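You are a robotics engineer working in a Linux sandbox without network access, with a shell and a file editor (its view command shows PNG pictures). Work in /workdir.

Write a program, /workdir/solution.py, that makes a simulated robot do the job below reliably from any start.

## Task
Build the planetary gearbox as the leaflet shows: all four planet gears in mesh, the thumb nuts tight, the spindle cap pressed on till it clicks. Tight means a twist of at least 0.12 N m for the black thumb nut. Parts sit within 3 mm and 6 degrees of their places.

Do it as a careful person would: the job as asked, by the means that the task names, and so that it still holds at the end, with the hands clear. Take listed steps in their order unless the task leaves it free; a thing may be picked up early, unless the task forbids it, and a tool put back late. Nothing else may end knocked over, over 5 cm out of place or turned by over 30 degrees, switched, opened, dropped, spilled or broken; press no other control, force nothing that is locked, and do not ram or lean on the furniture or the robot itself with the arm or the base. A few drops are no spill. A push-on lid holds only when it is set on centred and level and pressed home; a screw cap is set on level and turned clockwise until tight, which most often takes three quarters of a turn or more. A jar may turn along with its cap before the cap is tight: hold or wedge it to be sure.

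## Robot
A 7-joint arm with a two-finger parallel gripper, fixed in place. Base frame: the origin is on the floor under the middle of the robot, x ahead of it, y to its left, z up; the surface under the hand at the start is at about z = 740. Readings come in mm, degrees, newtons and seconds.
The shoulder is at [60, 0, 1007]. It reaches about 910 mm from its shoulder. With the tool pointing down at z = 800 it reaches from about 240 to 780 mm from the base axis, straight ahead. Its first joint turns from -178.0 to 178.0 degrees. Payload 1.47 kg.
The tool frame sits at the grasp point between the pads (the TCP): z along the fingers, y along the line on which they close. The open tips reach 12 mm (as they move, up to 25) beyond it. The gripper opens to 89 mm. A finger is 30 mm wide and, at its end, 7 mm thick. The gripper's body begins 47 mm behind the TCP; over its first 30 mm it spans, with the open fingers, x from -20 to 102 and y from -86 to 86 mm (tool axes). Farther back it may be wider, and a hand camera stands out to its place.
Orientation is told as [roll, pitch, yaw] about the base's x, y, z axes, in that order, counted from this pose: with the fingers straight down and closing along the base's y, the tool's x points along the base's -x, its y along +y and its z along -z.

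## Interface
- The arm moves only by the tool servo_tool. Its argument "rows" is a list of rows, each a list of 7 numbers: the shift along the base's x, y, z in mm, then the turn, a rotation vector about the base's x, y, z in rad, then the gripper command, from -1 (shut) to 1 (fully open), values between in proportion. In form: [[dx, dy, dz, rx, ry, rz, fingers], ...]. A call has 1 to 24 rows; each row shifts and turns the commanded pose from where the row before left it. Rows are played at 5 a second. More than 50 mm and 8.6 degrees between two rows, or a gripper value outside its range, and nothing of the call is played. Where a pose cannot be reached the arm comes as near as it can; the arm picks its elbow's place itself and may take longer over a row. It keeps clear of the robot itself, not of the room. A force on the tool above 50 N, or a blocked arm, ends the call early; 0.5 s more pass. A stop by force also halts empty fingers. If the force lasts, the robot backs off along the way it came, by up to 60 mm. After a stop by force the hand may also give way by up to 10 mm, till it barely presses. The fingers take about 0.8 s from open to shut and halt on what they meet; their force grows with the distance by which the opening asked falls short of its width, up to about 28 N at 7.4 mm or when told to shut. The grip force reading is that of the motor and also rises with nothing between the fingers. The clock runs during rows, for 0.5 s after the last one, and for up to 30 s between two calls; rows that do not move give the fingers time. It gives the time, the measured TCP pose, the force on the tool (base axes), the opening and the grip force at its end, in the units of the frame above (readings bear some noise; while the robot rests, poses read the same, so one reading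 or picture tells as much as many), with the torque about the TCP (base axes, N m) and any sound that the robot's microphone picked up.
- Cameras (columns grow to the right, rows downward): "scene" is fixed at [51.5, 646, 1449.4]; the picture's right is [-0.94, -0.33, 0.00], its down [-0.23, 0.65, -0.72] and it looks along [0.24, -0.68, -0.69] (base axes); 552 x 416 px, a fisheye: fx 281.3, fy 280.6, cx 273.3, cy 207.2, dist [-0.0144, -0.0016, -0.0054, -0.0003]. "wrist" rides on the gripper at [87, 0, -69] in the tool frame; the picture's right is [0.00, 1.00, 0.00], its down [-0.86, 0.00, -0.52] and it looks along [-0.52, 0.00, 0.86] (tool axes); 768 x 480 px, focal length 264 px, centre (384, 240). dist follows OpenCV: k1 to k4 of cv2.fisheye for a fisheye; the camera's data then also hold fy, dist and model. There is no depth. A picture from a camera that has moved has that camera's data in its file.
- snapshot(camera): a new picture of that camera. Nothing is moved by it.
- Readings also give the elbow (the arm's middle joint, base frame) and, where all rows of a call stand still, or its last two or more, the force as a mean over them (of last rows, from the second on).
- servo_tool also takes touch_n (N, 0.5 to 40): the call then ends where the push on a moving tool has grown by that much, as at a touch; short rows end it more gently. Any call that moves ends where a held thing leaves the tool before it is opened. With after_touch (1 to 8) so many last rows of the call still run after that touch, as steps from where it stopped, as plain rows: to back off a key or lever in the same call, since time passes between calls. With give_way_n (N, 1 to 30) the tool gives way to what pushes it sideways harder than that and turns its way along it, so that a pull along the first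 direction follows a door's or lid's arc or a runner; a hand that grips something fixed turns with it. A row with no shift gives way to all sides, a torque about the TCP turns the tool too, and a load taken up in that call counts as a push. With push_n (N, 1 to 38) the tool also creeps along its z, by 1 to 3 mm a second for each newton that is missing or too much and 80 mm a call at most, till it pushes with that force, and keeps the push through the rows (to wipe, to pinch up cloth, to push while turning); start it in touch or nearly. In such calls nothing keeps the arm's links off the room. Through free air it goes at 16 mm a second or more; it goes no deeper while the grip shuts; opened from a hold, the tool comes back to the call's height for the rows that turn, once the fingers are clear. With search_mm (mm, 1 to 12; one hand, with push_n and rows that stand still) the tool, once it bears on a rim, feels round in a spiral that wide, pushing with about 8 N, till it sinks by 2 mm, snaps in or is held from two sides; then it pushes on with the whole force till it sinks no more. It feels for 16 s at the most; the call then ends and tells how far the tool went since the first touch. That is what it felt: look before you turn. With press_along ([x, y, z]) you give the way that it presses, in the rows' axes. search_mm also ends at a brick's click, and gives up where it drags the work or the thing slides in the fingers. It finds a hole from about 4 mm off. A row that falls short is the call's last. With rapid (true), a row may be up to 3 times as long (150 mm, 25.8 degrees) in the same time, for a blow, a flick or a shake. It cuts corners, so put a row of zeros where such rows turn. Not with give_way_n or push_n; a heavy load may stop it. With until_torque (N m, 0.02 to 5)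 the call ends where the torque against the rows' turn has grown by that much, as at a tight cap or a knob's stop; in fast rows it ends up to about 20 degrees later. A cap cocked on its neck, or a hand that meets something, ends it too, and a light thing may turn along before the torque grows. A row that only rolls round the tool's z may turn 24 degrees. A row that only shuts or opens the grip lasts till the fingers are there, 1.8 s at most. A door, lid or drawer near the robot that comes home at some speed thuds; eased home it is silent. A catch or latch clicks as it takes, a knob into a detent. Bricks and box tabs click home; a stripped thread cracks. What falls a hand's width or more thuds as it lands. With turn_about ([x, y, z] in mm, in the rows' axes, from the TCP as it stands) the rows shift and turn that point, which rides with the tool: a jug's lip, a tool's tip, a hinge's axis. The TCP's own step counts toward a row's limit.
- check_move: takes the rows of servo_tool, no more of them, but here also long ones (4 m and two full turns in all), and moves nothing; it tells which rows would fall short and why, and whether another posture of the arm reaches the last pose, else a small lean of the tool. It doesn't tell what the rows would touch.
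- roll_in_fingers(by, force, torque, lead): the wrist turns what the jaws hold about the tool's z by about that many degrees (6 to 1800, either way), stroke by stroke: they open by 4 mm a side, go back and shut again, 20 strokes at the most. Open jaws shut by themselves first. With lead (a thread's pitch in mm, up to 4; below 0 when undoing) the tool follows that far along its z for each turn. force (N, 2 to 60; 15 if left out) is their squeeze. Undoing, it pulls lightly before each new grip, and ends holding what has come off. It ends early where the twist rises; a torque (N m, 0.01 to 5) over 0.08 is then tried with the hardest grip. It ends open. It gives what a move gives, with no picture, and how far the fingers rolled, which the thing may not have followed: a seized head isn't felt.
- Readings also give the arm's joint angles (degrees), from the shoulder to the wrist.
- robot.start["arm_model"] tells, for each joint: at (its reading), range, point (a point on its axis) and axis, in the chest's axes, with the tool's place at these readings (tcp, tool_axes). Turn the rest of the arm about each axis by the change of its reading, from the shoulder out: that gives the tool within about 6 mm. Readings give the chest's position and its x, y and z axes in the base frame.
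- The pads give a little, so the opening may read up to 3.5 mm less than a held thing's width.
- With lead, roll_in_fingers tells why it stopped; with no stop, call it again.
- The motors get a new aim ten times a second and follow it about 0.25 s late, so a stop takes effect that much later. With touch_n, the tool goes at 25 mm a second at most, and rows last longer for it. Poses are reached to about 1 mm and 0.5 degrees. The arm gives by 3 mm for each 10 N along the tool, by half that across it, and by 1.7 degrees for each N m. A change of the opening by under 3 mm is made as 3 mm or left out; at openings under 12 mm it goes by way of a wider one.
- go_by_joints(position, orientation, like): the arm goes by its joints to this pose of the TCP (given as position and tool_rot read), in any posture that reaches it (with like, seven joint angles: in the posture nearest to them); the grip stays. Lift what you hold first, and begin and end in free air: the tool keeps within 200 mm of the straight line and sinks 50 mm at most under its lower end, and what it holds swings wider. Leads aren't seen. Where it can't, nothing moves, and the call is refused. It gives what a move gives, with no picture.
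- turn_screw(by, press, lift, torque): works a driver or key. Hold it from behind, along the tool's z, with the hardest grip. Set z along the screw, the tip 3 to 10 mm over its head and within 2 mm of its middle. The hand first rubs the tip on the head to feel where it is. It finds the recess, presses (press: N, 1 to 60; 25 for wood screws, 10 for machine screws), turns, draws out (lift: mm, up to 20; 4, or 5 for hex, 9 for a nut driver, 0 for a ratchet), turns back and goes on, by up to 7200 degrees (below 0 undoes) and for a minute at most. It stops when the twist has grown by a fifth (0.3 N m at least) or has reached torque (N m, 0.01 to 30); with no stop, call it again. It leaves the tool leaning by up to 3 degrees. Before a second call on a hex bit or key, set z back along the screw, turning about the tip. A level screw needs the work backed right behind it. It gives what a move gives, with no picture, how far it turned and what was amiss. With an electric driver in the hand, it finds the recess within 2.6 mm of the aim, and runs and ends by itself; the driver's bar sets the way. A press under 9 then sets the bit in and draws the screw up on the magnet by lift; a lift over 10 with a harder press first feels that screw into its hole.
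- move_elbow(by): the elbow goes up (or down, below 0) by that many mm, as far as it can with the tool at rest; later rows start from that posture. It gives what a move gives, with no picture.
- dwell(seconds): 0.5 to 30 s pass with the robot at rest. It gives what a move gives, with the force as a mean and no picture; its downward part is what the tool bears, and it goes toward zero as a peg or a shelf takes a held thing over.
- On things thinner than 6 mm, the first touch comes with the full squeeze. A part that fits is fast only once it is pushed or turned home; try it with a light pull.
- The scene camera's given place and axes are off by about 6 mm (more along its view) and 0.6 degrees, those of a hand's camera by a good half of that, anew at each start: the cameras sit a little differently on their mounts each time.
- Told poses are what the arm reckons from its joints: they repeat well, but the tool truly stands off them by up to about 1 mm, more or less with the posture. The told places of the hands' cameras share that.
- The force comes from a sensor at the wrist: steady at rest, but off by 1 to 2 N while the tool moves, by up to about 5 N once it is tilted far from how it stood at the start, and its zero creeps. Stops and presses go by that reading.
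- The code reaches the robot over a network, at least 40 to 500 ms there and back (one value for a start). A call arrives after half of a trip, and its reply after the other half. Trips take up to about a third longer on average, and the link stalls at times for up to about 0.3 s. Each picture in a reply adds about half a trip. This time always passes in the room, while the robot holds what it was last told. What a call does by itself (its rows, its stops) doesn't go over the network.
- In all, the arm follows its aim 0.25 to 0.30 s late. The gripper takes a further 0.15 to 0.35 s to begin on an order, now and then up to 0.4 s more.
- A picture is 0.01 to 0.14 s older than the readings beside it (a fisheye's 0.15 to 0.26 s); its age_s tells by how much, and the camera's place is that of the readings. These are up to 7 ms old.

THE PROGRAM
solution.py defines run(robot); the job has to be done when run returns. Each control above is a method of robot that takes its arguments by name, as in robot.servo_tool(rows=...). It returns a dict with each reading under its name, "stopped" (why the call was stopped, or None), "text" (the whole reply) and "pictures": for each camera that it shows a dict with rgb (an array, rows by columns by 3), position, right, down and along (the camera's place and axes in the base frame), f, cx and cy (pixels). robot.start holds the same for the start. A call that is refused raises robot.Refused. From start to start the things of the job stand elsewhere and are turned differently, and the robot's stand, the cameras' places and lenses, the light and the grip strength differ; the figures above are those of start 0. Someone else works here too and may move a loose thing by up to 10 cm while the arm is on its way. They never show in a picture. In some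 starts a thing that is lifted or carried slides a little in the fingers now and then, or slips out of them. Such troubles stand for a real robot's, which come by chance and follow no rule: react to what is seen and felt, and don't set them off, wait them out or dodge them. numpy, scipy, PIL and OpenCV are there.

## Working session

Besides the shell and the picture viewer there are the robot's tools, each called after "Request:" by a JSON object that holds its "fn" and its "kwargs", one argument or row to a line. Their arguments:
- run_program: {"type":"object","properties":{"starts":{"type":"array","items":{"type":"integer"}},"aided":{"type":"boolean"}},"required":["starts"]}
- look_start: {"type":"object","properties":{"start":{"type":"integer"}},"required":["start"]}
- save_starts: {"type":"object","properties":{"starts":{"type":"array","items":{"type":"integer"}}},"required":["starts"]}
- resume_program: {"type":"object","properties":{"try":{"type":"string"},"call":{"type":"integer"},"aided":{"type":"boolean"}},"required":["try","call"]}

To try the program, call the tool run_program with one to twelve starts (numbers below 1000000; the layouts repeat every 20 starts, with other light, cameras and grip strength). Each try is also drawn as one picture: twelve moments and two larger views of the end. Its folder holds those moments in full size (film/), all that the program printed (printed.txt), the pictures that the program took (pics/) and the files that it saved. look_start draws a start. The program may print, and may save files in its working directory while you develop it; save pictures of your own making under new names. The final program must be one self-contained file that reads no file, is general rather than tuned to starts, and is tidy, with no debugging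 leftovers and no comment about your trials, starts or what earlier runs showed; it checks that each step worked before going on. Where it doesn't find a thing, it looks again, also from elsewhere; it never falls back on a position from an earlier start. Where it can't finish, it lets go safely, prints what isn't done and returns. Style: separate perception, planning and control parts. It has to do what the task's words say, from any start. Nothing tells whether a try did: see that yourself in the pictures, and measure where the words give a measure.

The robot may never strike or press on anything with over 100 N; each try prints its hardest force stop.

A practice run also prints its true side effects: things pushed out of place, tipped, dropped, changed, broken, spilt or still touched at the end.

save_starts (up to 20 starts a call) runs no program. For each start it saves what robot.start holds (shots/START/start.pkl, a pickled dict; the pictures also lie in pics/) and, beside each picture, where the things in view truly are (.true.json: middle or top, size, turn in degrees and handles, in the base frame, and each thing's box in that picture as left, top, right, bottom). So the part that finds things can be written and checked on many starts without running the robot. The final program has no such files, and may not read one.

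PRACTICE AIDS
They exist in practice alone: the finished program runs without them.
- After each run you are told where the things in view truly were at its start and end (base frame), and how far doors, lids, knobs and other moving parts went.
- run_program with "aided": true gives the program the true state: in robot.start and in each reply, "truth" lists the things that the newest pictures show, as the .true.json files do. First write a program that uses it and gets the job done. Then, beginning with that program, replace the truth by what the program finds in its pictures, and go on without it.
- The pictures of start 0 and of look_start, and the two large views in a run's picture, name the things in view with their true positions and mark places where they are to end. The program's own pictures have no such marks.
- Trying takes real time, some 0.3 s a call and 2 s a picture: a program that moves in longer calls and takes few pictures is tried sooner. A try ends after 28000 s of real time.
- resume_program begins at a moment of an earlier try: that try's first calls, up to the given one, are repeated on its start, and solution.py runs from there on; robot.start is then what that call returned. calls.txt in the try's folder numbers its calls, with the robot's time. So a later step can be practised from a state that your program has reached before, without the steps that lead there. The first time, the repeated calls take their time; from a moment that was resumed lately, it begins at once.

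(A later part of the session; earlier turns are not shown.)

```bash
cd /workdir && cat src/20_things.py src/30_fit.py
```

```text
PERIOD = {"base": 360, "carrier": 90, "ring": 120, "sun": 60, "planet": 30, "bracket": 120, "crank": 360,
          "bearing": 0, "nut": 0, "cap": 0}  # the turn after which a part looks the same; 0 if it is round


class Thing:
    """A part at a pose, with how well the pictures bore that pose out (0 to 1)."""

    def __init__(self, kind, pose, support=0.0):
        self.kind, self.shape, self.pose, self.support = kind, SHAPES[kind], pose, support

    def at(self, pose):
        return Thing(self.kind, pose, self.support)

    @property
    def middle(self):
        return self.pose([0, 0, self.shape.height / 2])

    @property
    def foot(self):
        return self.pose(self.shape.corners)[:, 2].min()

    @cached_property
    def skin(self):
        return self.pose(self.shape.skin)

    def hides(self, points, eye):
        local = self.pose.inverse()
        return self.shape.hides(local(points), local(eye))


# =============================================================================
# The hand, as boxes (low corner, high corner) in the tool's frame
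# =============================================================================

FULL_OPENING = 89.0
PALM = np.array([[(-20, -56, -80), (20, 56, -47)], [(-38, -55, -150), (38, 55, -77)],
                 [(-62, -25, -130), (0, 25, -85)], [(-48, -48, -270), (48, 48, -150)]], float)
CAMERA_HOUSING = np.array([[(62, -35, -100), (105, 35, -56)], [(0, -25, -150), (80, 25, -82)]], float)
FINGER = np.array([[(-15, 0, -40), (15, 7, 0)], [(-10, 0, -40), (10, 15, -17)],
                   [(-15, 2, -50), (15, 29, -40)], [(-18, 2, -95), (18, 42, -50)]], float)
BOX_CORNERS = np.array([[x, y, z] for x in (0, 1) for y in (0, 1) for z in (0, 1)])


def tip_depth(opening):
    """How far the fingertips reach beyond the TCP; they swing on links of 55 mm."""
    return np.sqrt(55.0 ** 2 - (opening / 2 - 8.94) ** 2) - 29.84


def finger_boxes(opening):
    left = FINGER + [0, opening / 2, tip_depth(opening)]
    return np.vstack([left, np.sort(left * [1, -1, 1], axis=1)])


def hand_boxes(opening):
    return np.vstack([finger_boxes(opening), PALM, CAMERA_HOUSING])


def box_corners(boxes):
    return boxes[:, :1] + BOX_CORNERS * (boxes[:, 1:] - boxes[:, :1])


def box_distance(boxes, points):
    """The distance from each point to the nearest box (negative inside)."""
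    beyond = np.abs(points[:, None] - boxes.mean(1)) - (boxes[:, 1] - boxes[:, 0]) / 2
    return (np.linalg.norm(np.maximum(beyond, 0), axis=2) + np.minimum(beyond.max(2), 0)).min(1)


def tool_down(camera_heading):
    """The tool's axes when it points straight down with its camera on that side."""
    return np.c_[towards(camera_heading), towards(camera_heading - 90), -UP]


# =============================================================================
# Perception: fitting the models to the edges in pictures
# =============================================================================

def camera_pose(picture):
    axes = np.c_[picture["right"], picture["down"], picture["along"]]
    return Pose(picture["position"], Rotation.from_matrix(axes).as_matrix())


class Mount:
    """Where the camera sits on the tool: as the robot tells it, and as the pictures show it."""

    def __init__(self):
        self.pairs = []
        self.told, self.bias, self.error = Pose(), np.zeros(3), Pose()

    def learn(self, tool, camera):
        """Splits the told places of the camera into a part that rides with the tool and a fixed one."""
        self.pairs.append((tool, camera))
        matrix = np.vstack([np.c_[t.R, np.eye(3)] for t, _ in self.pairs] + [np.c_[np.zeros((3, 3)), 0.3 * np.eye(3)]])
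        shifts = np.concatenate([c.p - t.p for t, c in self.pairs] + [np.zeros(3)])
        place, self.bias = np.split(np.linalg.lstsq(matrix, shifts, rcond=None)[0], 2)
        self.told = Pose(place, Rotation.from_matrix([t.R.T @ c.R for t, c in self.pairs]).mean().as_matrix())


class View:
    """A picture of the wrist camera."""

    def __init__(self, picture, mount, opening):
        self.rgb = np.asarray(picture["rgb"])
        self.focal, self.centre = picture["f"], np.array([picture["cx"], picture["cy"]]) - 0.5
        self.size = np.array(self.rgb.shape[1::-1])
        self.told, self.mount, self.opening = camera_pose(picture), mount, opening

    @property
    def camera(self):
        return self.told.shifted(-self.mount.bias) @ self.mount.error

    @property
    def tool(self):
        return self.told.shifted(-self.mount.bias) @ self.mount.told.inverse()

    @cached_property
    def smooth(self):
        return cv2.GaussianBlur(self.rgb.astype(np.float32), (0, 0), 0.5)

    @cached_property
    def unmasked(self):
        """1 where the hand does not cover the picture."""
        mask = np.ones(self.rgb.shape[:2], np.float32)
        boxes = np.vstack([finger_boxes(self.opening), PALM[:1]]) + [[-1], [1]]
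        for corners in self.pixels(self.tool(box_corners(boxes))):
            cv2.fillConvexPoly(mask, hull(np.clip(corners, -5000, 5000)).astype(np.int32), 0)
        return mask

    def pixels(self, points):
        local = self.camera.inverse()(points)
        return local[..., :2] / np.maximum(local[..., 2:], 1.0) * self.focal + self.centre

    def shows(self, points, margin=0.7):
        """Whether each point lies in the picture and clear of the hand."""
        pixels = self.pixels(points)
        inside = np.all((pixels > 4) & (pixels < self.size - 5), axis=1)
        local = self.tool.inverse()
        eye, boxes = local(self.camera.p), np.vstack([finger_boxes(self.opening), PALM[:1]])
        with np.errstate(divide="ignore", invalid="ignore"):
            bounds = (boxes + [[-margin], [margin]] - eye) / (local(points) - eye)[:, None, None]
        enter, leave = bounds.min(2).max(2), bounds.max(2).min(2)
        return inside & ~np.any((enter < leave) & (enter < 1) & (leave > 0), axis=1)

    def edge_peaks(self, pixels, normals, reach):
        """Places and strengths of the colour steps along a short line through each pixel."""
        steps = np.arange(-reach - 1, reach + 1.01, 0.5)
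        line = pixels[:, None] + steps[:, None] * normals[:, None]
        sideways = normals[:, None, ::-1] * [-0.7, 0.7]
        profile = sum(cv2.remap(self.smooth, (line + k * sideways).astype(np.float32), None, cv2.INTER_CUBIC,
                                borderMode=cv2.BORDER_REPLICATE) for k in (-1, 0, 1)) / 3
        slope = np.linalg.norm(profile[:, 2:] - profile[:, :-2], axis=2)
        before, here, after = slope[:, :-2], slope[:, 1:-1], slope[:, 2:]
        peak = (here > before) & (here >= after)
        offsets = steps[2:-2] + 0.25 * (before - after) / np.minimum(before - 2 * here + after, -1e-6)
        return np.where(peak, offsets, 0), np.where(peak, here ** 2 / (here ** 2 + 8.0 ** 2), 0)


# The rounds of a fit: how far to seek edges and the narrowing tolerances, in pixels.
LOOSE_FIT = ((20, (12, 10, 8)), (14, (8, 6, 5)))
WIDE_FIT = ((10, (6, 5, 4, 3)), (8, (4, 3, 2)), (5, (3, 2, 1.5)), (4, (2, 1.5, 1)), (3, (1, 0.7, 0.6)))
NEAR_FIT = WIDE_FIT[2:]

# Spreads of what is known beforehand: three shifts and three turns.
STANDING = (4, 4, 0.3, 0.2, 0.2, 15)
LYING = (2, 2, 0.7, 0.9, 0.9, 0.9)
ANYHOW = (4, 4, 4, 15, 15, 15)
SETTLED = (2, 2, 0.3, 0.2, 0.2, 3)
TURNING = (0.5, 0.5, 0.7, 0.2, 0.2, 6)
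SEATED = (0.7, 0.7, 2, 1.5, 1.5, 6)
IN_HAND = (1, 0.3, 1.5, 0.7, 4, 3)  # along the tool's axes
MOUNT_SPREAD = (3, 3, 3, 0.4, 0.4, 0.4)


def information(spread, axes=np.eye(3)):
    weights = 1 / np.r_[spread[:3], np.radians(spread[3:])] ** 2
    frame = np.kron(np.eye(2), axes)
    return frame @ np.diag(weights) @ frame.T


def edge_evidence(view, thing, others, reach):
    """For each visible edge point: the steps nearby, and how it moves with the thing, its size and the mount."""
    camera = view.camera
    points, tangents = thing.shape.edges(thing.pose.inverse()(camera.p))
    points, tangents = thing.pose(points), tangents @ thing.pose.R.T
    keep = view.shows(points)
    for blocker in [thing, *others]:
        if keep.any():
            keep[keep] = ~blocker.hides(points[keep], camera.p)
    pixels = view.pixels(points)
    course = view.pixels(points + 0.1 * tangents) - pixels
    local = camera.inverse()(points)
    keep &= np.linalg.norm(course, axis=1) * local[:, 2] > 0.025 * view.focal
    if not keep.any():
        return None
    points, local, normals = points[keep], local[keep], unit(course[keep])[:, ::-1] * [-1, 1]
    gain = view.focal / local[:, 2:] * np.c_[normals, -np.sum(normals * local[:, :2], 1) / local[:, 2]]
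    pull = gain @ camera.R.T
    swell = np.sum(pull * (points - thing.middle), 1) / thing.shape.radius
    jacobian = np.c_[pull, np.cross(points - thing.pose.p, pull), swell, -gain, -np.cross(local, gain)]
    density = np.minimum(1, thing.shape.spacing * view.focal / local[:, 2] / 1.5)
    return (*view.edge_peaks(pixels[keep], normals, reach), jacobian, density)


def fit(views, thing, spread, others=(), rounds=WIDE_FIT, prior=None, axes=np.eye(3), calibrate=False):
    """The thing, moved so that its edges meet those in the views; others may hide some of them.

    `spread` tells how far it may stray from `prior` along `axes`.  With `calibrate` the mount is fitted too.
    """
    prior, mount = prior or thing.pose, views[0].mount
    known = np.zeros((13, 13))
    known[:6, :6], known[6, 6] = information(spread, axes), 1 / 0.12 ** 2
    known[7:, 7:] = information(MOUNT_SPREAD) * (1 if calibrate else 1e9)
    for reach, tolerances in rounds:
        found = [e for e in (edge_evidence(view, thing, others, reach) for view in views) if e is not None]
        if not found:
            return Thing(thing.kind, thing.pose)
        offsets, strengths, jacobian, density = (np.concatenate(column) for column in zip(*found))
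        wanted = np.r_[thing.pose.step_to(prior), 0, mount.error.step_to(Pose()) * calibrate]
        step = np.zeros(13)
        for tolerance in tolerances:
            likely = strengths * np.exp(-0.5 * ((offsets - (jacobian @ step)[:, None]) / tolerance) ** 2)
            total = np.maximum(likely.sum(1), 1e-9)
            trust = (likely * strengths).sum(1) / (total + 0.15)
            weighted = jacobian.T * (trust * density / (2 * tolerance ** 2))
            step = np.linalg.solve(known + weighted @ jacobian,
                                   known @ wanted + weighted @ ((likely * offsets).sum(1) / total))
        thing = Thing(thing.kind, thing.pose.nudged(step[:6]), trust @ density / (density.sum() + 5))
        if calibrate:
            mount.error = mount.error @ Pose().nudged(step[7:])
    return thing
```

```bash
cd /workdir && cat src/40_detect.py src/45_locate.py src/70_scout.py
```

```text
# =============================================================================
# Perception: finding things by colour and outline
# =============================================================================

PAINT = {"base": "slate", "bearing": "red", "carrier": "pale", "ring": "blue", "sun": "yellow", "planet": "orange",
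         "bracket": "pale", "nut": "black", "crank": "red", "cap": "green"}


def over(value, limit, width):
    """A soft step from 0 to 1."""
    return np.clip((value - limit) / width + 0.5, 0, 1)


def log_colour(rgb):
    """Red and blue against green, and brightness."""
    logs = np.log(np.asarray(rgb, np.float32) + 4)
    return np.stack([logs[..., 0] - logs[..., 1], logs[..., 2] - logs[..., 1], logs[..., 1]], -1)


def table_tint(views):
    """Red and blue of the table, which is the least warm of the large areas in views from high up."""
    samples = np.vstack([log_colour(view.smooth[::4, ::4])[view.unmasked[::4, ::4] > 0] for view in views])
    samples = samples[samples[:, 2] > np.percentile(samples[:, 2], 55), :2]
    warmth = samples[:, 0] - samples[:, 1]
    tint = np.median(samples[warmth < np.percentile(warmth, 30)], 0)
    for window in (0.06, 0.05, 0.04, 0.04):
        tint = np.median(samples[np.abs(samples - tint).max(1) < window], 0)
    return tint


def colours_at(view, pixels, tint):
    """The colours at some pixels against the table's, whose brightness changes with each picture's exposure."""
    samples = log_colour(view.smooth[::6, ::6])[view.unmasked[::6, ::6] > 0]
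    grey = samples[np.abs(samples[:, :2] - tint).max(1) < 0.045, 2]
    light = np.percentile(grey, 75) if len(grey) > 0.08 * len(samples) else np.median(samples[:, 2]) - 0.2
    return log_colour(cv2.remap(view.smooth, pixels, None, cv2.INTER_LINEAR)) - np.r_[tint, light].astype(np.float32)


def paint_share(colour, paint):
    """How surely each colour, measured against the table's, is that paint."""
    red, blue, light = np.moveaxis(colour, -1, 0)
    warmth = red - blue
    return {
        "table": lambda: over(-np.abs(warmth), -0.06, 0.05) * over(-np.abs(red), -0.1, 0.05) * over(light, -0.5, 0.2),
        "wood": lambda: (over(warmth, 0.36, 0.1) * over(-warmth, -0.85, 0.1) * over(light, -0.35, 0.2)
                         * over(-np.abs(red - 0.415 * warmth), -0.045, 0.03)),
        "pale": lambda: over(warmth, 0.05, 0.04) * over(-warmth, -0.34, 0.1) * over(light, -0.4, 0.2),
        "slate": lambda: over(-np.abs(warmth), -0.2, 0.1) * over(-light, 0.3, 0.15),
        "black": lambda: over(-light, 0.55, 0.4) * over(-red, -0.45, 0.15) * over(red, -0.1, 0.1) * over(blue, -0.7, 0.2)
                         * over(-blue, -0.15, 0.1),
        "blue": lambda: over(blue, 0.17, 0.12),
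        "green": lambda: over(-red, 0.08, 0.12) * over(-blue, 0.22, 0.15),
        "yellow": lambda: over(-blue, 0.7, 0.25) * over(red, 0.05, 0.1) * over(-red, -0.48, 0.1),
        "orange": lambda: over(red, 0.5, 0.15) * over(-blue - 0.4 * red, 0, 0.12),
        "red": lambda: over(red, 0.22, 0.15) * over(blue + 0.4 * red, 0, 0.1),
    }[paint]()


def lookalikes(kind, things):
    """The things that bear the same paint as a part, the black knob of the crank included."""
    return [thing for thing in things if PAINT[thing.kind] == PAINT[kind] or (kind, thing.kind) == ("nut", "crank")]


def painted_points(kind):
    """The points of a part's surface that bear its paint."""
    points = SHAPES[kind].skin
    if kind == "bearing":
        return np.c_[circle(7.6), np.full(48, 7.0)]
    return points[points[:, 2] < {"base": 10, "crank": 8.5}.get(kind, np.inf)]


def blot(pixels, shape, gap):
    """A mask that covers the pixels and the gaps between them."""
    mask = np.zeros(shape, np.uint8)
    cells = np.round(pixels).astype(int)
    columns, rows = cells[np.all((cells >= 0) & (cells < shape[::-1]), axis=1)].T
    mask[rows, columns] = 1
    return cv2.morphologyEx(mask, cv2.MORPH_CLOSE, np.ones((gap, gap), np.uint8)).astype(np.float32)


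def disc(diameter):
    return cv2.getStructuringElement(cv2.MORPH_ELLIPSE, (int(diameter) | 1,) * 2)


class Chart:
    """Pictures laid flat on a stretch of the table."""

    def __init__(self, views, low, high, cell, tint):
        self.views, self.cell, self.corner, self.tint = views, cell, np.array(low[:2], float), tint
        self.grid = np.stack(np.meshgrid(np.arange(low[0], high[0], cell), np.arange(low[1], high[1], cell)), -1)
        self.layers = {}

    def layer(self, height):
        """Each view's colours on a level plane, and how well it sees them."""
        if height not in self.layers:
            points = np.dstack([self.grid, np.full(self.grid.shape[:2], height)])
            colours, weights = [], []
            for view in self.views:
                pixels = view.pixels(points).astype(np.float32)
                colours.append(colours_at(view, pixels, self.tint))
                rays = view.camera.p - points
                sharpness = rays[..., 2] / np.linalg.norm(rays, axis=2) ** 3
                weights.append(cv2.remap(view.unmasked, pixels, None, cv2.INTER_NEAREST) * sharpness)
            self.layers[height] = np.array(colours), np.array(weights, np.float32)
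        return self.layers[height]

    def share(self, paint, height):
        colours, weights = self.layer(height)
        return (paint_share(colours, paint) * weights).sum(0) / (weights.sum(0) + 1e-9)

    def patches(self, mask):
        """The outlines of a mask's patches, the largest first."""
        outlines = cv2.findContours(mask.astype(np.uint8), cv2.RETR_EXTERNAL, cv2.CHAIN_APPROX_SIMPLE)[0]
        outlines = sorted(outlines, key=cv2.contourArea, reverse=True)
        return [(self.corner + outline[:, 0] * self.cell).astype(np.float32) for outline in outlines]

    def beside(self, outlines):
        """How far each cell lies from the nearest of some convex outlines."""
        mask = np.ones(self.grid.shape[:2], np.uint8)
        for outline in outlines:
            cv2.fillConvexPoly(mask, np.round((outline - self.corner) / self.cell).astype(np.int32), 0)
        return cv2.distanceTransform(mask, cv2.DIST_L2, 3).astype(float) * self.cell

    def boards(self):
        wood = (cv2.blur(self.share("wood", BOARD_Z), (3, 3)) > 0.5).astype(np.uint8)
        found = []
        for patch in self.patches(cv2.morphologyEx(wood, cv2.MORPH_OPEN, disc(10 / self.cell))):
            middle, size, angle = cv2.minAreaRect(patch)
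            if 170 < min(size) and max(size) < 300 and cv2.contourArea(patch) > 0.6 * np.prod(size):
                found.append(cv2.boxPoints((middle, np.add(size, self.cell), angle)).astype(float))
        return found

    def leaflet(self, boards):
        """The outline of what the leaflet covers in every view, or None."""
        colours, weights = self.layer(TABLE_Z)
        bare = (paint_share(colours, "table") * (weights > 0)).max(0)
        covered = (cv2.blur(bare, (3, 3)) < 0.5) & (weights > 0).any(0) & (self.beside(boards) > 10)
        paper = (covered & (self.share("pale", TABLE_Z) > 0.6)).astype(np.uint8)
        paper = cv2.morphologyEx(cv2.morphologyEx(paper, cv2.MORPH_OPEN, disc(3)), cv2.MORPH_CLOSE, disc(100 / self.cell))
        paper = cv2.morphologyEx(paper * covered.astype(np.uint8), cv2.MORPH_OPEN, disc(70 / self.cell))
        middle = np.mean(boards, (0, 1))
        behind = [patch for patch in self.patches(paper) if (patch.mean(0) - middle) @ middle > 0]
        return hull(behind[0]) if behind else None

    def covered(self, things, height):
        """Where things cover a layer in any of the views."""
        mask = np.zeros(self.grid.shape[:2], np.float32)
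        for thing in things:
            for view in self.views:
                rays = thing.skin - view.camera.p
                points = view.camera.p + rays * (height - view.camera.p[2]) / np.minimum(rays[:, 2:], -1)
                mask = np.maximum(mask, blot((points[:, :2] - self.corner) / self.cell, mask.shape, 5))
        return cv2.dilate(mask, disc(3))

    def sightings(self, kind, known, allowed):
        """Places where a patch has a part's paint and outline and is none of the known things, the likeliest first."""
        points = painted_points(kind)
        height = BOARD_Z + {"base": 0, "bearing": 14, "ring": 22, "sun": 14}.get(kind, 7)
        paint = self.share(PAINT[kind], height) * (1 - self.covered(lookalikes(kind, known), height))
        bare = np.minimum(self.share("table", height) + self.share("wood", height), 1)
        half = int((SHAPES[kind].radius + 20) / self.cell)
        score = 0
        for yaw in range(0, {"base": 90, "bracket": 120, "crank": 360}.get(kind, 1), 10):
            inside = blot(Pose.level((0, 0, 0), yaw)(points)[:, :2] / self.cell + half, (2 * half + 1,) * 2, 3)
            around = cv2.dilate(inside, disc(32 / self.cell)) - cv2.dilate(inside, disc(10 / self.cell))
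            fill, spill, free = (cv2.filter2D(image, -1, mask / mask.sum())
                                 for image, mask in ((paint, inside), (paint, around), (bare, around)))
            score = np.maximum(score, (fill - spill) * np.clip(1.5 * free, 0.5, 1))
        score = score * allowed
        peaks = (score > 0.17) & (score == ndimage.maximum_filter(score, int(2 * SHAPES[kind].radius / self.cell)))
        return self.grid[peaks][np.argsort(-score[peaks])]


class Cutout:
    """The signs for and against a paint around a spot, redrawn as a view would show them head-on."""

    def __init__(self, view, spot, reach, cell, paint, tint, others):
        self.eye, self.half = view.camera.p, int(reach / cell)
        self.axes = swing(view.camera.axis, spot - self.eye) @ view.camera.R
        self.focal = np.linalg.norm(spot - self.eye) / cell
        steps = np.arange(-self.half, self.half + 1) * cell
        pixels = view.pixels(spot + np.stack(np.meshgrid(steps, steps), -1) @ self.axes[:, :2].T).astype(np.float32)
        seen = cv2.remap(view.unmasked, pixels, None, cv2.INTER_NEAREST)
        for thing in others:
            seen *= 1 - blot(self.pixels(thing.skin), seen.shape, int(4.5 / cell) | 1)
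        self.signs = ((2 * paint_share(colours_at(view, pixels, tint), paint) - 1) * seen).astype(np.float32)

    def pixels(self, points):
        local = (points - self.eye) @ self.axes
        return local[..., :2] / np.maximum(local[..., 2:], 1) * self.focal + self.half


def attitudes(kind):
    """Ways in which a part may lie, close enough together for one of them to match its outline."""
    tumbles = SHAPES[kind].radius < 20
    yaws = range(0, {"base": 90, "ring": 120, "bracket": 120, "crank": 360}.get(kind, 1), 8)
    for tilt in (0, 15, 30, 45, 60, 75, 90, 105, 125, 150, 180) if tumbles else (0,) if kind == "base" else (0, 13):
        count = int((20 if tumbles else 25) * np.sin(np.radians(tilt))) + 1
        for side in np.arange(count) * 360 / count:
            yield from (turn(towards(side), tilt) @ turn(UP, yaw) for yaw in yaws)


def outline_matches(views, kind, spot, others, tint, highest_foot):
    """(share of the outline that is filled, pose) for the ways a part may lie near a spot, the best first."""
    shape = SHAPES[kind]
    centre = painted_points(kind).mean(0)
    points = painted_points(kind) - centre
    extent = np.linalg.norm(points, axis=1).max()
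    cell = max(0.9, extent / 22)
    middle = np.r_[spot[:2], (TABLE_Z + highest_foot) / 2 + centre[2]]
    heights = np.arange(TABLE_Z, highest_foot + extent + 2, 2.0)
    steps = np.arange(-24, 24.1, 1.5)
    places = np.stack(np.meshgrid(heights, middle[0] + steps, middle[1] + steps, indexing="ij"), -1)[..., [1, 2, 0]]
    cutouts = [Cutout(view, middle, extent + 45, cell, PAINT[kind], tint, lookalikes(kind, others))
               for view in views]
    lookups = [np.clip(np.round(cut.pixels(places)).astype(int), 0, 2 * cut.half) for cut in cutouts]
    half, matches = int(1.2 * extent / cell) + 2, []
    for rotation in attitudes(kind):
        feet = heights + ((shape.corners - centre) @ rotation[2]).min()
        levels = np.flatnonzero((feet > TABLE_Z - 2) & (feet < highest_foot + 2))
        score, area = 0, 0
        for cut, lookup in zip(cutouts, lookups):
            stencil = blot(cut.pixels(middle + points @ rotation.T) - cut.half + half, (2 * half + 1,) * 2, 3)
            score += cv2.filter2D(cut.signs, -1, stencil)[lookup[levels, ..., 1], lookup[levels, ..., 0]]
            area += stencil.sum()
        best = np.unravel_index(score.argmax(), score.shape)
        matches.append((score[best], score[best] / area, Pose(places[levels][best] - rotation @ centre, rotation)))
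    return [match[1:] for match in sorted(matches, key=lambda match: -match[0])]


def best_turned(views, thing, spread, others, rounds=NEAR_FIT):
    """The best fit among the turns of a part about its axis that its outline does not tell apart."""
    yaws = {"base": range(0, 360, 90), "carrier": range(0, 90, 11), "sun": range(0, 60, 10), "planet": (0, 10, 20)}
    starts = [thing.at(thing.pose @ Pose.level((0, 0, 0), yaw)) for yaw in yaws.get(thing.kind, (0,))]
    return max((fit(views, start, spread, others, rounds) for start in starts), key=lambda found: found.support)


def flattened(thing, height):
    """A part set level at a height, with its middle kept over the same spot."""
    return thing.at(Pose.level([*thing.middle[:2], height], thing.pose.yaw))


def stood_level(thing):
    """A part set level, on the table, a board or the bearing's pedestal if it is about that high."""
    foot = thing.middle[2] - thing.shape.height / 2
    floors = [TABLE_Z, BOARD_Z] + [BOARD_Z + 7] * (thing.kind == "bearing")
    floor = min(floors, key=lambda height: abs(height - foot))
    return flattened(thing, floor if abs(floor - foot) < 4 else foot)


def locate(views, kind, spot, others, tint, highest_foot=BOARD_Z + 9):
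    """The part of this kind that lies near a spot, in whatever way; None if the views do not bear one out."""
    matches = [match for match in outline_matches(views, kind, spot, others, tint, highest_foot) if match[0] > 0.05]
    if not matches:
        return None
    tried, best = [], Thing(kind, Pose())
    for _, pose in matches:
        if len(tried) >= (3 if best.support > 0.62 else 24):
            break
        if all(angle_between(pose.axis, axis) > 12 for axis in tried):
            tried.append(pose.axis)
            found = fit(views, Thing(kind, pose), ANYHOW, others, WIDE_FIT[1:4])
            if found.support > best.support - 0.1:
                best = max(best, best_turned(views, found, ANYHOW, others), key=lambda thing: thing.support)
    level = [Thing(kind, pose) for _, pose in matches if pose.tilt < 1][:1] + [best] * int(best.pose.tilt < 20)
    for start in level:
        found = best_turned(views, fit(views, stood_level(start), STANDING, others, WIDE_FIT[1:4]), STANDING, others)
        if found.support > best.support - 0.05 * (best.pose.tilt > 1):
            best = found
    return best


# =============================================================================
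# The job: looking round
# =============================================================================

class Scout:
    """Takes the camera to where it is needed and keeps what is known of the bench up to date."""

    SURE, LIKELY = 0.56, 0.46  # supports of a fit

    def __init__(self, arm, planner, bench):
        self.arm, self.planner, self.bench = arm, planner, bench
        self.overviews, self.overview, self.tint = [], None, None

    def survey(self):
        """Finds the boards and the leaflet from high up."""
        for bearings in ((60, 20, -20, -60), (-40, 0, 40, 80)):
            for bearing in bearings:
                self.arm.swing_to(self.planner.lookout(bearing))
                self.overviews.append(self.arm.look())
            self.draw_overview()
            if len(self.bench.boards) >= 2:
                return
        if not self.bench.boards:
            raise Defeat("the boards with the parts were not found")

    def draw_overview(self):
        self.tint = table_tint(self.overviews)
        chart = Chart(self.overviews, (-200, -900), (1150, 1000), 4.0, self.tint)
        self.bench.boards = chart.boards()
        if self.bench.boards:
            self.bench.leaflet = chart.leaflet(self.bench.boards)
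            corners = np.vstack(self.bench.boards)
            self.overview = Chart(self.overviews, corners.min(0) - 130, corners.max(0) + 130, 2.0, self.tint)
            self.bench.boards = self.overview.boards() or self.bench.boards

    def look_from(self, tool):
        self.arm.travel(tool, None if self.arm.held else FULL_OPENING)
        return self.arm.look()

    def close_up(self, spot, side=0.0, height=110.0):
        """Two views of a spot, far enough apart to tell depths."""
        poses = [self.planner.viewpoint(spot, height, side, aside) for aside in (55, -55)]
        return [self.look_from(pose) for pose in sorted(poses, key=lambda pose: self.arm.pose.gap_to(pose)[0])]

    def neighbours(self, spot, skip=None):
        return [thing for thing in self.bench.things
                if thing is not skip and np.linalg.norm(thing.middle[:2] - spot[:2]) < thing.shape.radius + 90]

    def inspect(self, kind, spot):
        """The part of this kind at a spot, or None; where the views leave doubt, it looks from another side too."""
        others, best = self.neighbours(spot), None
        on_base = any(thing.kind == "base" and np.linalg.norm(thing.middle[:2] - spot[:2]) < 95 for thing in others)
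        highest_foot = TABLE_Z + 75 if on_base and len(self.bench.built) > 1 else BOARD_Z + 9
        for side in (0, 70):
            found = locate(self.close_up(spot, side), kind, spot, others, self.tint, highest_foot)
            if found is None or any(np.linalg.norm(found.middle - thing.middle) < 9 for thing in others):
                break
            best = found if best is None or found.support > best.support else best
            if not 0.36 < found.support < self.SURE:
                break
            spot = found.middle
        return best if best and best.support > self.LIKELY else None

    def charts(self, near):
        """Charts to seek a part in: the overview, unless it has moved since, then new ones from ever farther off."""
        if near is None:
            yield self.overview
            near = self.bench.loose[-1].middle if self.bench.loose else np.mean(self.bench.boards, (0, 1))
        for spot in self.planner.search_spots(near):
            view = self.look_from(self.planner.viewpoint(spot, 190))
            yield Chart([view], spot - 170, spot + 170, 1.5, self.tint)

    def find(self, kind, near=None):
        """A part of this kind that is not yet known; `near` is where it was lost."""
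        checked = []
        for chart in self.charts(near):
            distance = np.linalg.norm(chart.grid - self.planner.linkage.shoulder[:2], axis=2)
            allowed = (distance > 200) & (distance < 830) & (outside(hull(*self.bench.boards), chart.grid) < 200)
            if self.bench.leaflet is not None:
                allowed &= chart.beside([self.bench.leaflet]) > 10
            if near is None and self.bench.built:
                allowed &= chart.beside([self.bench.base.pose(self.bench.base.shape.corners[:4])[:, :2]]) > 2
            for spot in chart.sightings(kind, self.bench.things, allowed)[:2]:
                if all(np.linalg.norm(spot - other) > 12 for other in checked):
                    checked.append(spot)
                    found = self.inspect(kind, spot)
                    if found:
                        return found
        raise Defeat(f"a {kind} is nowhere to be seen")

    def find_base(self):
        """Finds the base, and from several views of it how the camera really sits on the hand."""
        base = self.find("base")
        self.bench.built = [base]
        turned = [self.planner.linkage.posed(base.pose([0, 0, 120]), side) @ Pose([-20, 0, 0]) for side in (-100, 0, 100)]
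        views = self.close_up(base.middle) + [self.look_from(pose) for pose in turned]
        base = base.at(Pose.level([*base.pose.p[:2], TABLE_Z], base.pose.yaw))
        for rounds in (LOOSE_FIT, WIDE_FIT, NEAR_FIT):
            level = Pose.level([*base.pose.p[:2], TABLE_Z], base.pose.yaw)
            base = fit(views, base, STANDING, rounds=rounds, prior=level, calibrate=True)
        self.bench.built = [flattened(best_turned(views, base, STANDING, ()), TABLE_Z)]
        self.draw_overview()

    def take_stock(self, kinds):
        """Finds the loose parts, the plainest to see first."""
        for kind in sorted(kinds, key=["bracket", "crank", "cap", "nut", "carrier", "ring", "sun", "planet", "bearing"].index):
            self.bench.loose.append(self.find(kind))

    def refit(self, view, thing, spread, others, axes=np.eye(3)):
        """A thing fitted close to where it should be, or farther off if that fits clearly better."""
        near = fit([view], thing, spread, others, NEAR_FIT, axes=axes)
        if near.support > 0.62:
            return near
        wide = fit([view], thing, np.multiply(spread, np.where(np.array(spread) < 1, 1, 2.5)), others, axes=axes)
        return wide if wide.support > near.support + 0.03 else near

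    def check_held(self, view):
        """Measures how the part sits between the fingers."""
        held, tool = self.arm.held, view.tool
        found = self.refit(view, held.at(tool @ held.pose), IN_HAND, self.neighbours(tool.p), tool.R)
        if found.support < self.LIKELY:
            slid = [held.at(tool @ held.pose.turned(turn([0, 1, 0], lean), np.array([0, 0, 20])).shifted([0, 0, sag]))
                    for lean in (-20, 0, 20) for sag in (0, 5)]
            found = max([found] + [self.refit(view, start, IN_HAND, self.neighbours(tool.p), tool.R) for start in slid],
                        key=lambda thing: thing.support)
        if found.support > 0.38:
            self.arm.held = found.at(tool.inverse() @ found.pose)

    def check_built(self, view):
        """Measures where the base stands and how the gears are turned; tells whether the base was in the view."""
        held = [self.arm.held.at(view.tool @ self.arm.held.pose)] if self.arm.held else []
        base = self.refit(view, self.bench.base, SETTLED, self.bench.built[1:] + held)
        if base.support < self.LIKELY:
            return False
        self.bench.move_base(flattened(base, TABLE_Z))
        for index, thing in enumerate(self.bench.built):
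            if thing.kind in ("carrier", "sun") and not self.bench.fitted("crank"):
                found = self.refit(view, thing, TURNING, [t for t in self.bench.built if t is not thing] + held)
                if found.support > 0.42:
                    self.bench.built[index] = flattened(found, thing.pose.p[2])
        return True

    def find_base_again(self):
        built, self.bench.built = self.bench.built, self.bench.built[1:]
        try:
            base = self.find("base", built[0].middle)
        finally:
            self.bench.built = built
        self.bench.move_base(flattened(base, TABLE_Z))
```

```bash
cd /workdir && cat src/50_plan.py
```

```text
# =============================================================================
# Planning: reach, clearance, routes and grips
# =============================================================================

class Linkage:
    """The arm's joints, to tell which tool poses it reaches with its elbow up."""

    def __init__(self, start):
        model = start["arm_model"]
        chest = Pose(start["chest position"], np.transpose(start["chest axes"]))
        self.rest, self.limits = np.array(model["at"]), np.array(model["range"])
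        self.points, self.axes = chest(model["point"]), unit(model["axis"]) @ chest.R.T
        self.tool = chest @ Pose(model["tcp"], Rotation.from_matrix(np.transpose(model["tool_axes"])).as_matrix())
        self.shoulder = self.points[1]

    def forward(self, joints):
        turns = Rotation.from_rotvec(self.axes * np.radians(joints - self.rest)[:, None]).as_matrix()
        moved, points, axes = Pose(), [], []
        for point, axis, rotation in zip(self.points, self.axes, turns):
            points.append(moved(point))
            axes.append(moved.R @ axis)
            moved = moved @ Pose(point - rotation @ point, rotation)
        return moved @ self.tool, np.array(points), np.array(axes)

    def bearing(self, point):
        return heading(point - self.shoulder)

    def distance(self, point):
        return np.linalg.norm((point - self.shoulder)[:2])

    def attitude(self, tool):
        """The tool's lean (a rotation vector) and the side of its camera, both seen from the shoulder."""
        local = turn(UP, -self.bearing(tool.p)) @ tool.R
        lean = swing(-UP, local[:, 2])
        return turn_vector(lean), heading(lean.T @ local[:, 0])

    def posed(self, point, side, lean=(0, 0, 0)):
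        return Pose(point, turn(UP, self.bearing(point)) @ Rotation.from_rotvec(lean).as_matrix() @ tool_down(side))

    def posture(self, tool):
        """The joint angles for this tool pose, or None if it is out of easy reach."""
        if np.linalg.norm(tool([0, 0, -247]) - self.shoulder) > 722:
            return None
        joints = np.array([self.bearing(tool.p), 10, 0, 100, 0, 80, -self.attitude(tool)[1]])
        free = [0, 1, 3, 4, 5, 6]
        for _ in range(40):
            reached, points, axes = self.forward(joints)
            error = reached.step_to(tool) * [1, 1, 1, 300, 300, 300]
            if np.linalg.norm(error) < 0.5:
                wrist = points[5] - self.shoulder
                inside = np.all((joints > self.limits[:, 0] + 12) & (joints < self.limits[:, 1] - 12))
                clear = np.linalg.norm(wrist[:2]) > 170 and points[5, 2] > BOARD_Z + 75
                return joints if inside and clear and np.linalg.norm(wrist) < 642 else None
            jacobian = np.c_[np.cross(axes, reached.p - points), 300 * axes][free].T
            step = np.degrees(np.linalg.solve(jacobian.T @ jacobian + 100 * np.eye(6), jacobian.T @ error))
            joints[free] += step * min(1, 20 / np.abs(step).max())
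        return None

    def within_reach(self, tool):
        """This pose, drawn in towards the shoulder as far as the arm's length demands."""
        outward = towards(self.bearing(tool.p))
        for _ in range(80):
            wrist = tool([0, 0, -247]) - self.shoulder
            across = wrist - tool.axis * (wrist @ tool.axis)
            if np.linalg.norm(wrist - 76 * unit(across)) < 643:
                break
            tool = tool.shifted(-2 * outward)
        return tool


class Bench:
    """What is known to stand on the table."""

    LEAFLET_LEAN, LEAFLET_TOP = 0.3, TABLE_Z + 275

    def __init__(self):
        self.built, self.loose, self.boards, self.leaflet = [], [], [], None

    @property
    def things(self):
        return self.built + self.loose

    @property
    def base(self):
        return self.built[0]

    def move_base(self, base):
        """Takes the base, and all that is fitted to it, to a new pose."""
        change = base.pose @ self.base.pose.inverse()
        self.built = [thing.at(change @ thing.pose) for thing in self.built]

    def fitted(self, kind):
        return [thing for thing in self.built if thing.kind == kind]

    def ground(self, points, margin=0.0):
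        height = np.full(np.shape(points)[:-1], TABLE_Z)
        for board in self.boards:
            height[outside(board, points) < margin] = BOARD_Z
        return height

    def leaflet_gap(self, tool, opening):
        if self.leaflet is None:
            return np.inf
        corners = tool(box_corners(hand_boxes(opening)).reshape(-1, 3))
        gaps = outside(self.leaflet, corners) + self.LEAFLET_LEAN * (corners[:, 2] - TABLE_Z)
        return np.maximum(gaps, corners[:, 2] - self.LEAFLET_TOP).min()

    def clearance(self, tool, opening, skip=None):
        """The hand's least distance from anything, up to 6 mm; its bulky parts are given a margin."""
        fingers, bulk = finger_boxes(opening), np.vstack([PALM, CAMERA_HOUSING]) + [[-2], [2]]
        boxes = np.vstack([fingers, bulk])
        corners = tool(box_corners(boxes).reshape(-1, 3))
        tips = tool(np.linspace(*box_corners(fingers[::len(FINGER)])[:, [[1, 3], [5, 7]]].swapaxes(0, 1), 7))
        lowest = np.vstack([corners, tips.reshape(-1, 3)])
        least = min(6.0, self.leaflet_gap(tool, opening) - 8, (lowest[:, 2] - self.ground(lowest, 3)).min() + 1)
        local = tool.inverse()
        for thing in self.things:
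            if thing is not skip and least > 0:
                bound = np.hypot(thing.shape.radius, thing.shape.height / 2) + 6
                near = boxes[[box_distance(box[None], local(thing.middle[None]))[0] < bound for box in boxes]]
                points = thing.skin[thing.skin[:, 2] > corners[:, 2].min() - 6]
                if len(near) and len(points):
                    least = min(least, box_distance(near, local(points)).min())
        return least

    def headroom(self, tool, opening, held=None):
        """How far the tool has to rise to pass safely over what stands near."""
        points = tool(box_corners(hand_boxes(opening)).reshape(-1, 3))
        if held:
            points = np.vstack([points, (tool @ held.pose)(held.shape.corners[::4])])
        rise = BOARD_Z + 46 - points[:, 2].min()
        for thing in self.things:
            near = np.linalg.norm(points[:, :2] - thing.middle[:2], axis=1) < thing.shape.radius + 50
            if near.any():
                rise = max(rise, thing.pose(thing.shape.corners)[:, 2].max() + 12 - points[near, 2].min())
        return max(rise, 0.0)


def clear_of_leaflet(bench, tool, opening):
    for _ in range(20):
        if bench.leaflet_gap(tool, opening) > 20:
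            break
        tool = tool.shifted(8 * unit(np.r_[tool.p[:2] - bench.leaflet.mean(0), 0]))
    return tool


def route(linkage, bench, start, goal, opening, held=None):
    """Waypoints over everything on the table.

    The wrist never turns through its stop, and a leaning tool is set upright on the way, so that it cannot flip.
    """
    knots = [np.r_[pose.p, np.degrees(lean), side] for pose in (start, goal) for lean, side in [linkage.attitude(pose)]]
    if np.linalg.norm(knots[1] - knots[0]) > 40:
        upright = [1, 1, 1, 0, 0, 0, 1]
        knots = [knots[0], *(k * upright for k in knots if np.linalg.norm(k[3:6]) > 14), knots[1]]
    way = [start]
    for first, last in zip(knots, knots[1:]):
        change = last - first
        count = int(max(np.linalg.norm(change[:3]) / 40, np.linalg.norm(change[3:]) / 7.5)) + 1
        for share in np.arange(1, count + 1) / count:
            point, lean, side = np.split(first + share * change, [3, 6])
            if share < 1:
                point = point + towards(linkage.bearing(point)) * max(0, 250 - linkage.distance(point))
            way.append(linkage.posed(point, side[0], np.radians(lean)))
    rises = ndimage.maximum_filter1d([bench.headroom(pose, opening, held) for pose in way], 3)
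    way = [linkage.within_reach(pose.shifted(rise * UP)) for pose, rise in zip(way, rises)]
    return [way[0], *(clear_of_leaflet(bench, pose, opening) for pose in way[1:-1]), way[-1], goal]


class Handle:
    """A place to take a part: its middle, its width and top, and the height that the fingertips stay above."""

    def __init__(self, width, floor, top, centre=(0, 0), sides=range(0, 360, 15), offsets=(0, 4, -4), cost=0.0):
        self.width, self.floor, self.top, self.centre = width, floor, top, np.r_[centre[:2], 0.0]
        self.sides, self.offsets, self.cost = sides, offsets, cost


class Grip:
    """The tool's pose in the frame of a part, and the width between the pads."""

    SLACK = 9.0

    def __init__(self, pose, width, cost):
        self.pose, self.width, self.cost = pose, width, cost

    @property
    def opening(self):
        return self.width + self.SLACK


HANDLES = {
    "bearing": [Handle(21.6, 1.2, 7, offsets=(0,))],
    "carrier": [Handle(60, 0.8, 6, offsets=(0, 6, -6))],
    "ring": [handle for stud in STUDS for handle in (
        Handle(17, 14, 38.6, stud, [heading(-stud)], (-9,)),
        Handle(17, 28, 38.6, stud, [heading(stud) + 90, heading(stud) - 90], (0,), cost=1.5),
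        Handle(17, 14, 38.6, stud, [heading(stud)], (9,), cost=2.5))],
    "sun": [Handle(18, 20.5, 33.8)],
    "planet": [Handle(13.8, 15, 22.7, offsets=(0, 3, -3, 6, -6))],
    "bracket": [handle for stud in STUDS for handle in (
        Handle(19.2, 1.2, 7.5, 35 * unit(stud), [heading(-stud)], (0,)),
        Handle(19.2, 1.2, 7.5, 35 * unit(stud), [heading(stud)], (0,), cost=2),
        Handle(19.2, 1.2, 7.5, 50 * unit(stud), [heading(-stud)], (0,), cost=2))],
    "nut": [Handle(24.3, 4, 14, offsets=(0, 5, -5)), Handle(24.3, 7.5, 14, offsets=(0, 5, -5), cost=0.5)],
    "crank": [Handle(26, 1.2, 8, sides=(0, 180), offsets=(0, 6, -6)), Handle(15, 11, 30, (30, 0), cost=3)],
    "cap": [Handle(17.9, 4, 13)],
}
WAISTS = {"planet": [(27.6, 7)], "sun": [(18, 25), (27.6, 7)], "nut": [(24.3, 9.7)], "cap": [(17.9, 7)],
          "bearing": [(21.6, 3.5)], "carrier": [(60, 3)]}  # (width, height) of where a round part may be taken askew
STEADY = {"planet": 40, "sun": 25, "nut": 15, "cap": 25, "bearing": 40, "carrier": 40}  # it falls back upright from this tilt


def upright_grips(kind):
    """Grips with the tool along the part's axis, or leaning a little."""
    for handle in HANDLES[kind]:
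        for side in handle.sides:
            for lean in (0, 6, -6, 12, -12):
                axes = tool_down(side) @ turn([0, 1, 0], lean)
                for offset in handle.offsets:
                    bite = handle.floor + 15 * abs(axes[2, 0]) - offset * axes[2, 0]
                    if handle.top - bite > 3.3:
                        point = handle.centre + bite * UP + axes @ [offset, 0, -tip_depth(handle.width)]
                        yield Grip(Pose(point, axes), handle.width, handle.cost + abs(lean) / 3 + abs(offset) / 15)


def askew_grips(part):
    """Grips across the waist of a round part, with the tool within about 30 degrees of straight down."""
    down = part.pose.R.T @ -UP
    for width, height in WAISTS.get(part.kind, ()):
        for side in heading(down) + np.arange(0, 360, 15):
            for lean in range(-175, 181, 5):
                axes = tool_down(side) @ turn([0, 1, 0], lean)
                if axes[:, 2] @ down > 0.85:
                    for offset, bite in ((0, 9), (0, 6), (5, 6), (-5, 6), (9, 5), (-9, 5)):
                        point = height * UP + axes @ [offset, 0, bite - tip_depth(width)]
                        yield Grip(Pose(point, axes), width, 1 + abs(offset) / 9 + 4 * abs(axes[:, 1] @ down))


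class Planner:
    """Chooses where to look from, how to take a part and how to put it down."""

    def __init__(self, linkage, bench):
        self.linkage, self.bench = linkage, bench
        self.failed = []  # tool poses at which a part could not be taken

    def lookout(self, bearing):
        """A tool pose high over the table, leaning outwards."""
        point = np.r_[self.linkage.shoulder[:2], TABLE_Z + 350] + 480 * towards(bearing)
        return self.linkage.posed(point, 0, np.radians([0, -12, 0]))

    def viewpoint(self, spot, height, side=0.0, aside=0.0):
        """A tool pose from which the camera sees a spot from above, clear of the fingers."""
        tool = self.linkage.posed(np.r_[spot[:2], TABLE_Z + height], side) @ Pose([-25, aside, 0])
        tool = tool.shifted(self.bench.headroom(tool, FULL_OPENING) * UP)
        return self.linkage.within_reach(clear_of_leaflet(self.bench, tool, FULL_OPENING))

    def search_spots(self, near):
        """Spots that cover the boards and the table round them, beginning at `near`."""
        area = hull(*self.bench.boards)
        spots = near[:2] + 150 * (np.indices((13, 13)).reshape(2, -1).T - 6)
        spots = [spot for spot in spots[outside(area, spots) < 130] if 250 < self.linkage.distance(np.r_[spot, 0]) < 780]
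        return [near[:2], *sorted(spots, key=lambda spot: np.linalg.norm(spot - near[:2]) or np.inf)]

    def strain(self, tool):
        """A cost for wrist angles far from the middle of their range."""
        lean, side = self.linkage.attitude(tool)
        lean = np.degrees(np.linalg.norm(lean))
        return (side / 100) ** 2 + (lean / 35) ** 2 if abs(side) < 155 and lean < 66 else np.inf

    def reaches(self, tool):
        """Whether the arm gets there with its wrist clear of everything."""
        joints = self.linkage.posture(tool)
        if joints is None:
            return False
        wrist = self.linkage.forward(joints)[1][5]
        return all(np.linalg.norm(thing.middle - wrist) > 75 + thing.shape.radius for thing in self.bench.things)

    def tightness(self, tool, openings, retreat, skip=None):
        """A cost for a tight fit of the hand; infinite if it would touch something or is out of reach."""
        least = np.inf
        for pose, opening in [(tool, opening) for opening in openings] + [(tool.shifted(retreat / 2), openings[0])]:
            least = min(least, self.bench.clearance(pose, opening, skip))
            if least < 0.4:
                return np.inf
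        return 6 / least - 1 if self.reaches(tool) and self.reaches(tool.shifted(retreat)) else np.inf

    def best_grip(self, part, grips, onward, hope=lambda grip: 0.0):
        """The cheapest grip, or None; `onward` gives the cost of putting the part down, which is at least `hope`."""
        def first_cost(grip):
            tool = part.pose @ grip.pose
            repeated = sum(shift < 40 and angle < 25 for shift, angle in map(tool.gap_to, self.failed))
            return grip.cost + self.strain(tool) + 8 * repeated

        best, least = None, 60.0
        for bound, cost, grip in sorted(((cost + hope(grip), cost, grip) for grip in grips for cost in [first_cost(grip)]),
                                        key=lambda entry: entry[0]):
            if bound >= least:
                break
            tool = part.pose @ grip.pose
            if best is None or cost + onward(grip) < least:
                cost += self.tightness(tool, (grip.opening, grip.width), -30 * tool.axis, part)
                if cost < least and cost + onward(grip) < least:
                    best, least = grip, cost + onward(grip)
        return best

    def seating(self, grip, seats, rise, known):
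        """(cost, seat) for the best of a part's seats with this grip; `known` keeps what was worked out before."""
        best = np.inf, None
        for seat in seats:
            tool = seat @ grip.pose
            key = (grip.width, *np.round(np.r_[tool.p * 3, tool.R[:, 0] * 50, tool.axis * 50]).astype(int))
            if key not in known:
                known[key] = self.strain(tool), None
            strain, tightness = known[key]
            if strain < best[0]:
                if tightness is None:
                    tightness = self.tightness(tool, (grip.width + 7, grip.width), rise * UP)
                    known[key] = strain, tightness
                best = min(best, (strain + tightness, seat), key=lambda entry: entry[0])
        return best

    def direct_grip(self, part, seats, rise):
        """The best grip for taking a part straight to its seat, or None."""
        known = {}
        return self.best_grip(part, upright_grips(part.kind), lambda grip: self.seating(grip, seats, rise, known)[0])

    def free_spots(self, part):
        """Places on the boards with room to set a part down, the best first."""
        shares = np.indices((11, 11)).reshape(2, -1).T / 10
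        spots = np.vstack([b[0] + shares @ [b[1] - b[0], b[3] - b[0]] for b in self.bench.boards])
        spots = spots[np.min([outside(board, spots) for board in self.bench.boards], 0) < -part.shape.radius - 15]
        room = np.min([np.linalg.norm(spots - thing.middle[:2], axis=1) - thing.shape.radius
                       for thing in self.bench.things if thing is not part], 0) - part.shape.radius
        cost = (0.15 * np.abs(np.linalg.norm(spots - self.linkage.shoulder[:2], axis=1) - 520)
                + 0.03 * np.linalg.norm(spots - part.middle[:2], axis=1) - np.minimum(room, 60))
        chosen = []
        for spot in spots[room > 8][np.argsort(cost[room > 8])]:
            if all(np.linalg.norm(spot - other[:2]) > 50 for other in chosen):
                chosen.append(np.r_[spot, BOARD_Z])
        return chosen[:5]

    def stances(self, part, grip):
        """(cost, pose over the origin) to release a part in: so that it comes to stand, or else as it lay."""
        steady, lean = STEADY.get(part.kind, 5), angle_between(grip.pose.axis, -UP)
        upright = [(3 * (tip / steady) ** 2 + ((lean - tip) / 35) ** 2, turn(np.cross(grip.pose.axis, -UP), tip))
                   for tip in range(0, steady + 1, 5) if 0 <= lean - tip + 1e-6 < 66]
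        for cost, rotation in upright + [(25, part.pose.R)] * int(part.pose.tilt > 40):
            pose = Pose(-rotation @ [0, 0, part.shape.height / 2], rotation)
            foot = part.at(pose).foot
            drop = max(0, foot + 1.5 - (pose @ grip.pose)(box_corners(hand_boxes(grip.width)))[..., 2].min())
            if drop < 7:
                yield cost + drop / 2, pose.shifted((drop - foot) * UP)

    def resting(self, part, grip, spots):
        """(cost, pose) for setting a part down on a free spot with this grip."""
        options = []
        for cost, stance in sorted(self.stances(part, grip), key=lambda entry: entry[0])[:3]:
            for rank, spot in enumerate(spots):
                for yaw in range(0, 360, 30):
                    pose = Pose.level(spot, yaw) @ stance
                    askance = abs(wrap(heading(pose.axis) - self.linkage.bearing(spot))) / 20 * (cost >= 25)
                    options.append((cost + rank / 4 + askance + self.strain(pose @ grip.pose) / 2, pose))
        for cost, pose in sorted(options, key=lambda entry: entry[0])[:60]:
            tool = pose @ grip.pose
            if cost < np.inf and self.tightness(tool, (grip.opening, grip.width), -30 * tool.axis, part) < 6:
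                return cost, pose
        return np.inf, None

    def as_held(self, part, grip):
        """A pose on a free spot in which the tool points straight down, however the part sits in it."""
        spot = self.free_spots(part)[0]
        tool = self.linkage.posed(spot, 0)
        lowest = min(part.at(tool @ grip.pose.inverse()).foot, BOARD_Z - tip_depth(grip.width) - 1.5)
        return tool.shifted((BOARD_Z - lowest) * UP) @ grip.pose.inverse()

    def restaging_grip(self, part):
        """The best grip for setting a part down upright or handier, or None."""
        spots, hopes, costs = self.free_spots(part), {}, {}

        def family(grip):
            """Grips that differ only by a turn about the part's axis are put down alike."""
            return grip.width, *np.round(np.r_[grip.pose.R[2] * 50, grip.pose.inverse().p]).astype(int)

        def hope(grip):
            if family(grip) not in hopes:
                hopes[family(grip)] = min((cost for cost, _ in self.stances(part, grip)), default=np.inf)
            return hopes[family(grip)]

        def onward(grip):
            if family(grip) not in costs:
                costs[family(grip)] = self.resting(part, grip, spots)[0]
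            return costs[family(grip)]

        return self.best_grip(part, [*upright_grips(part.kind), *askew_grips(part)], onward, hope)
```

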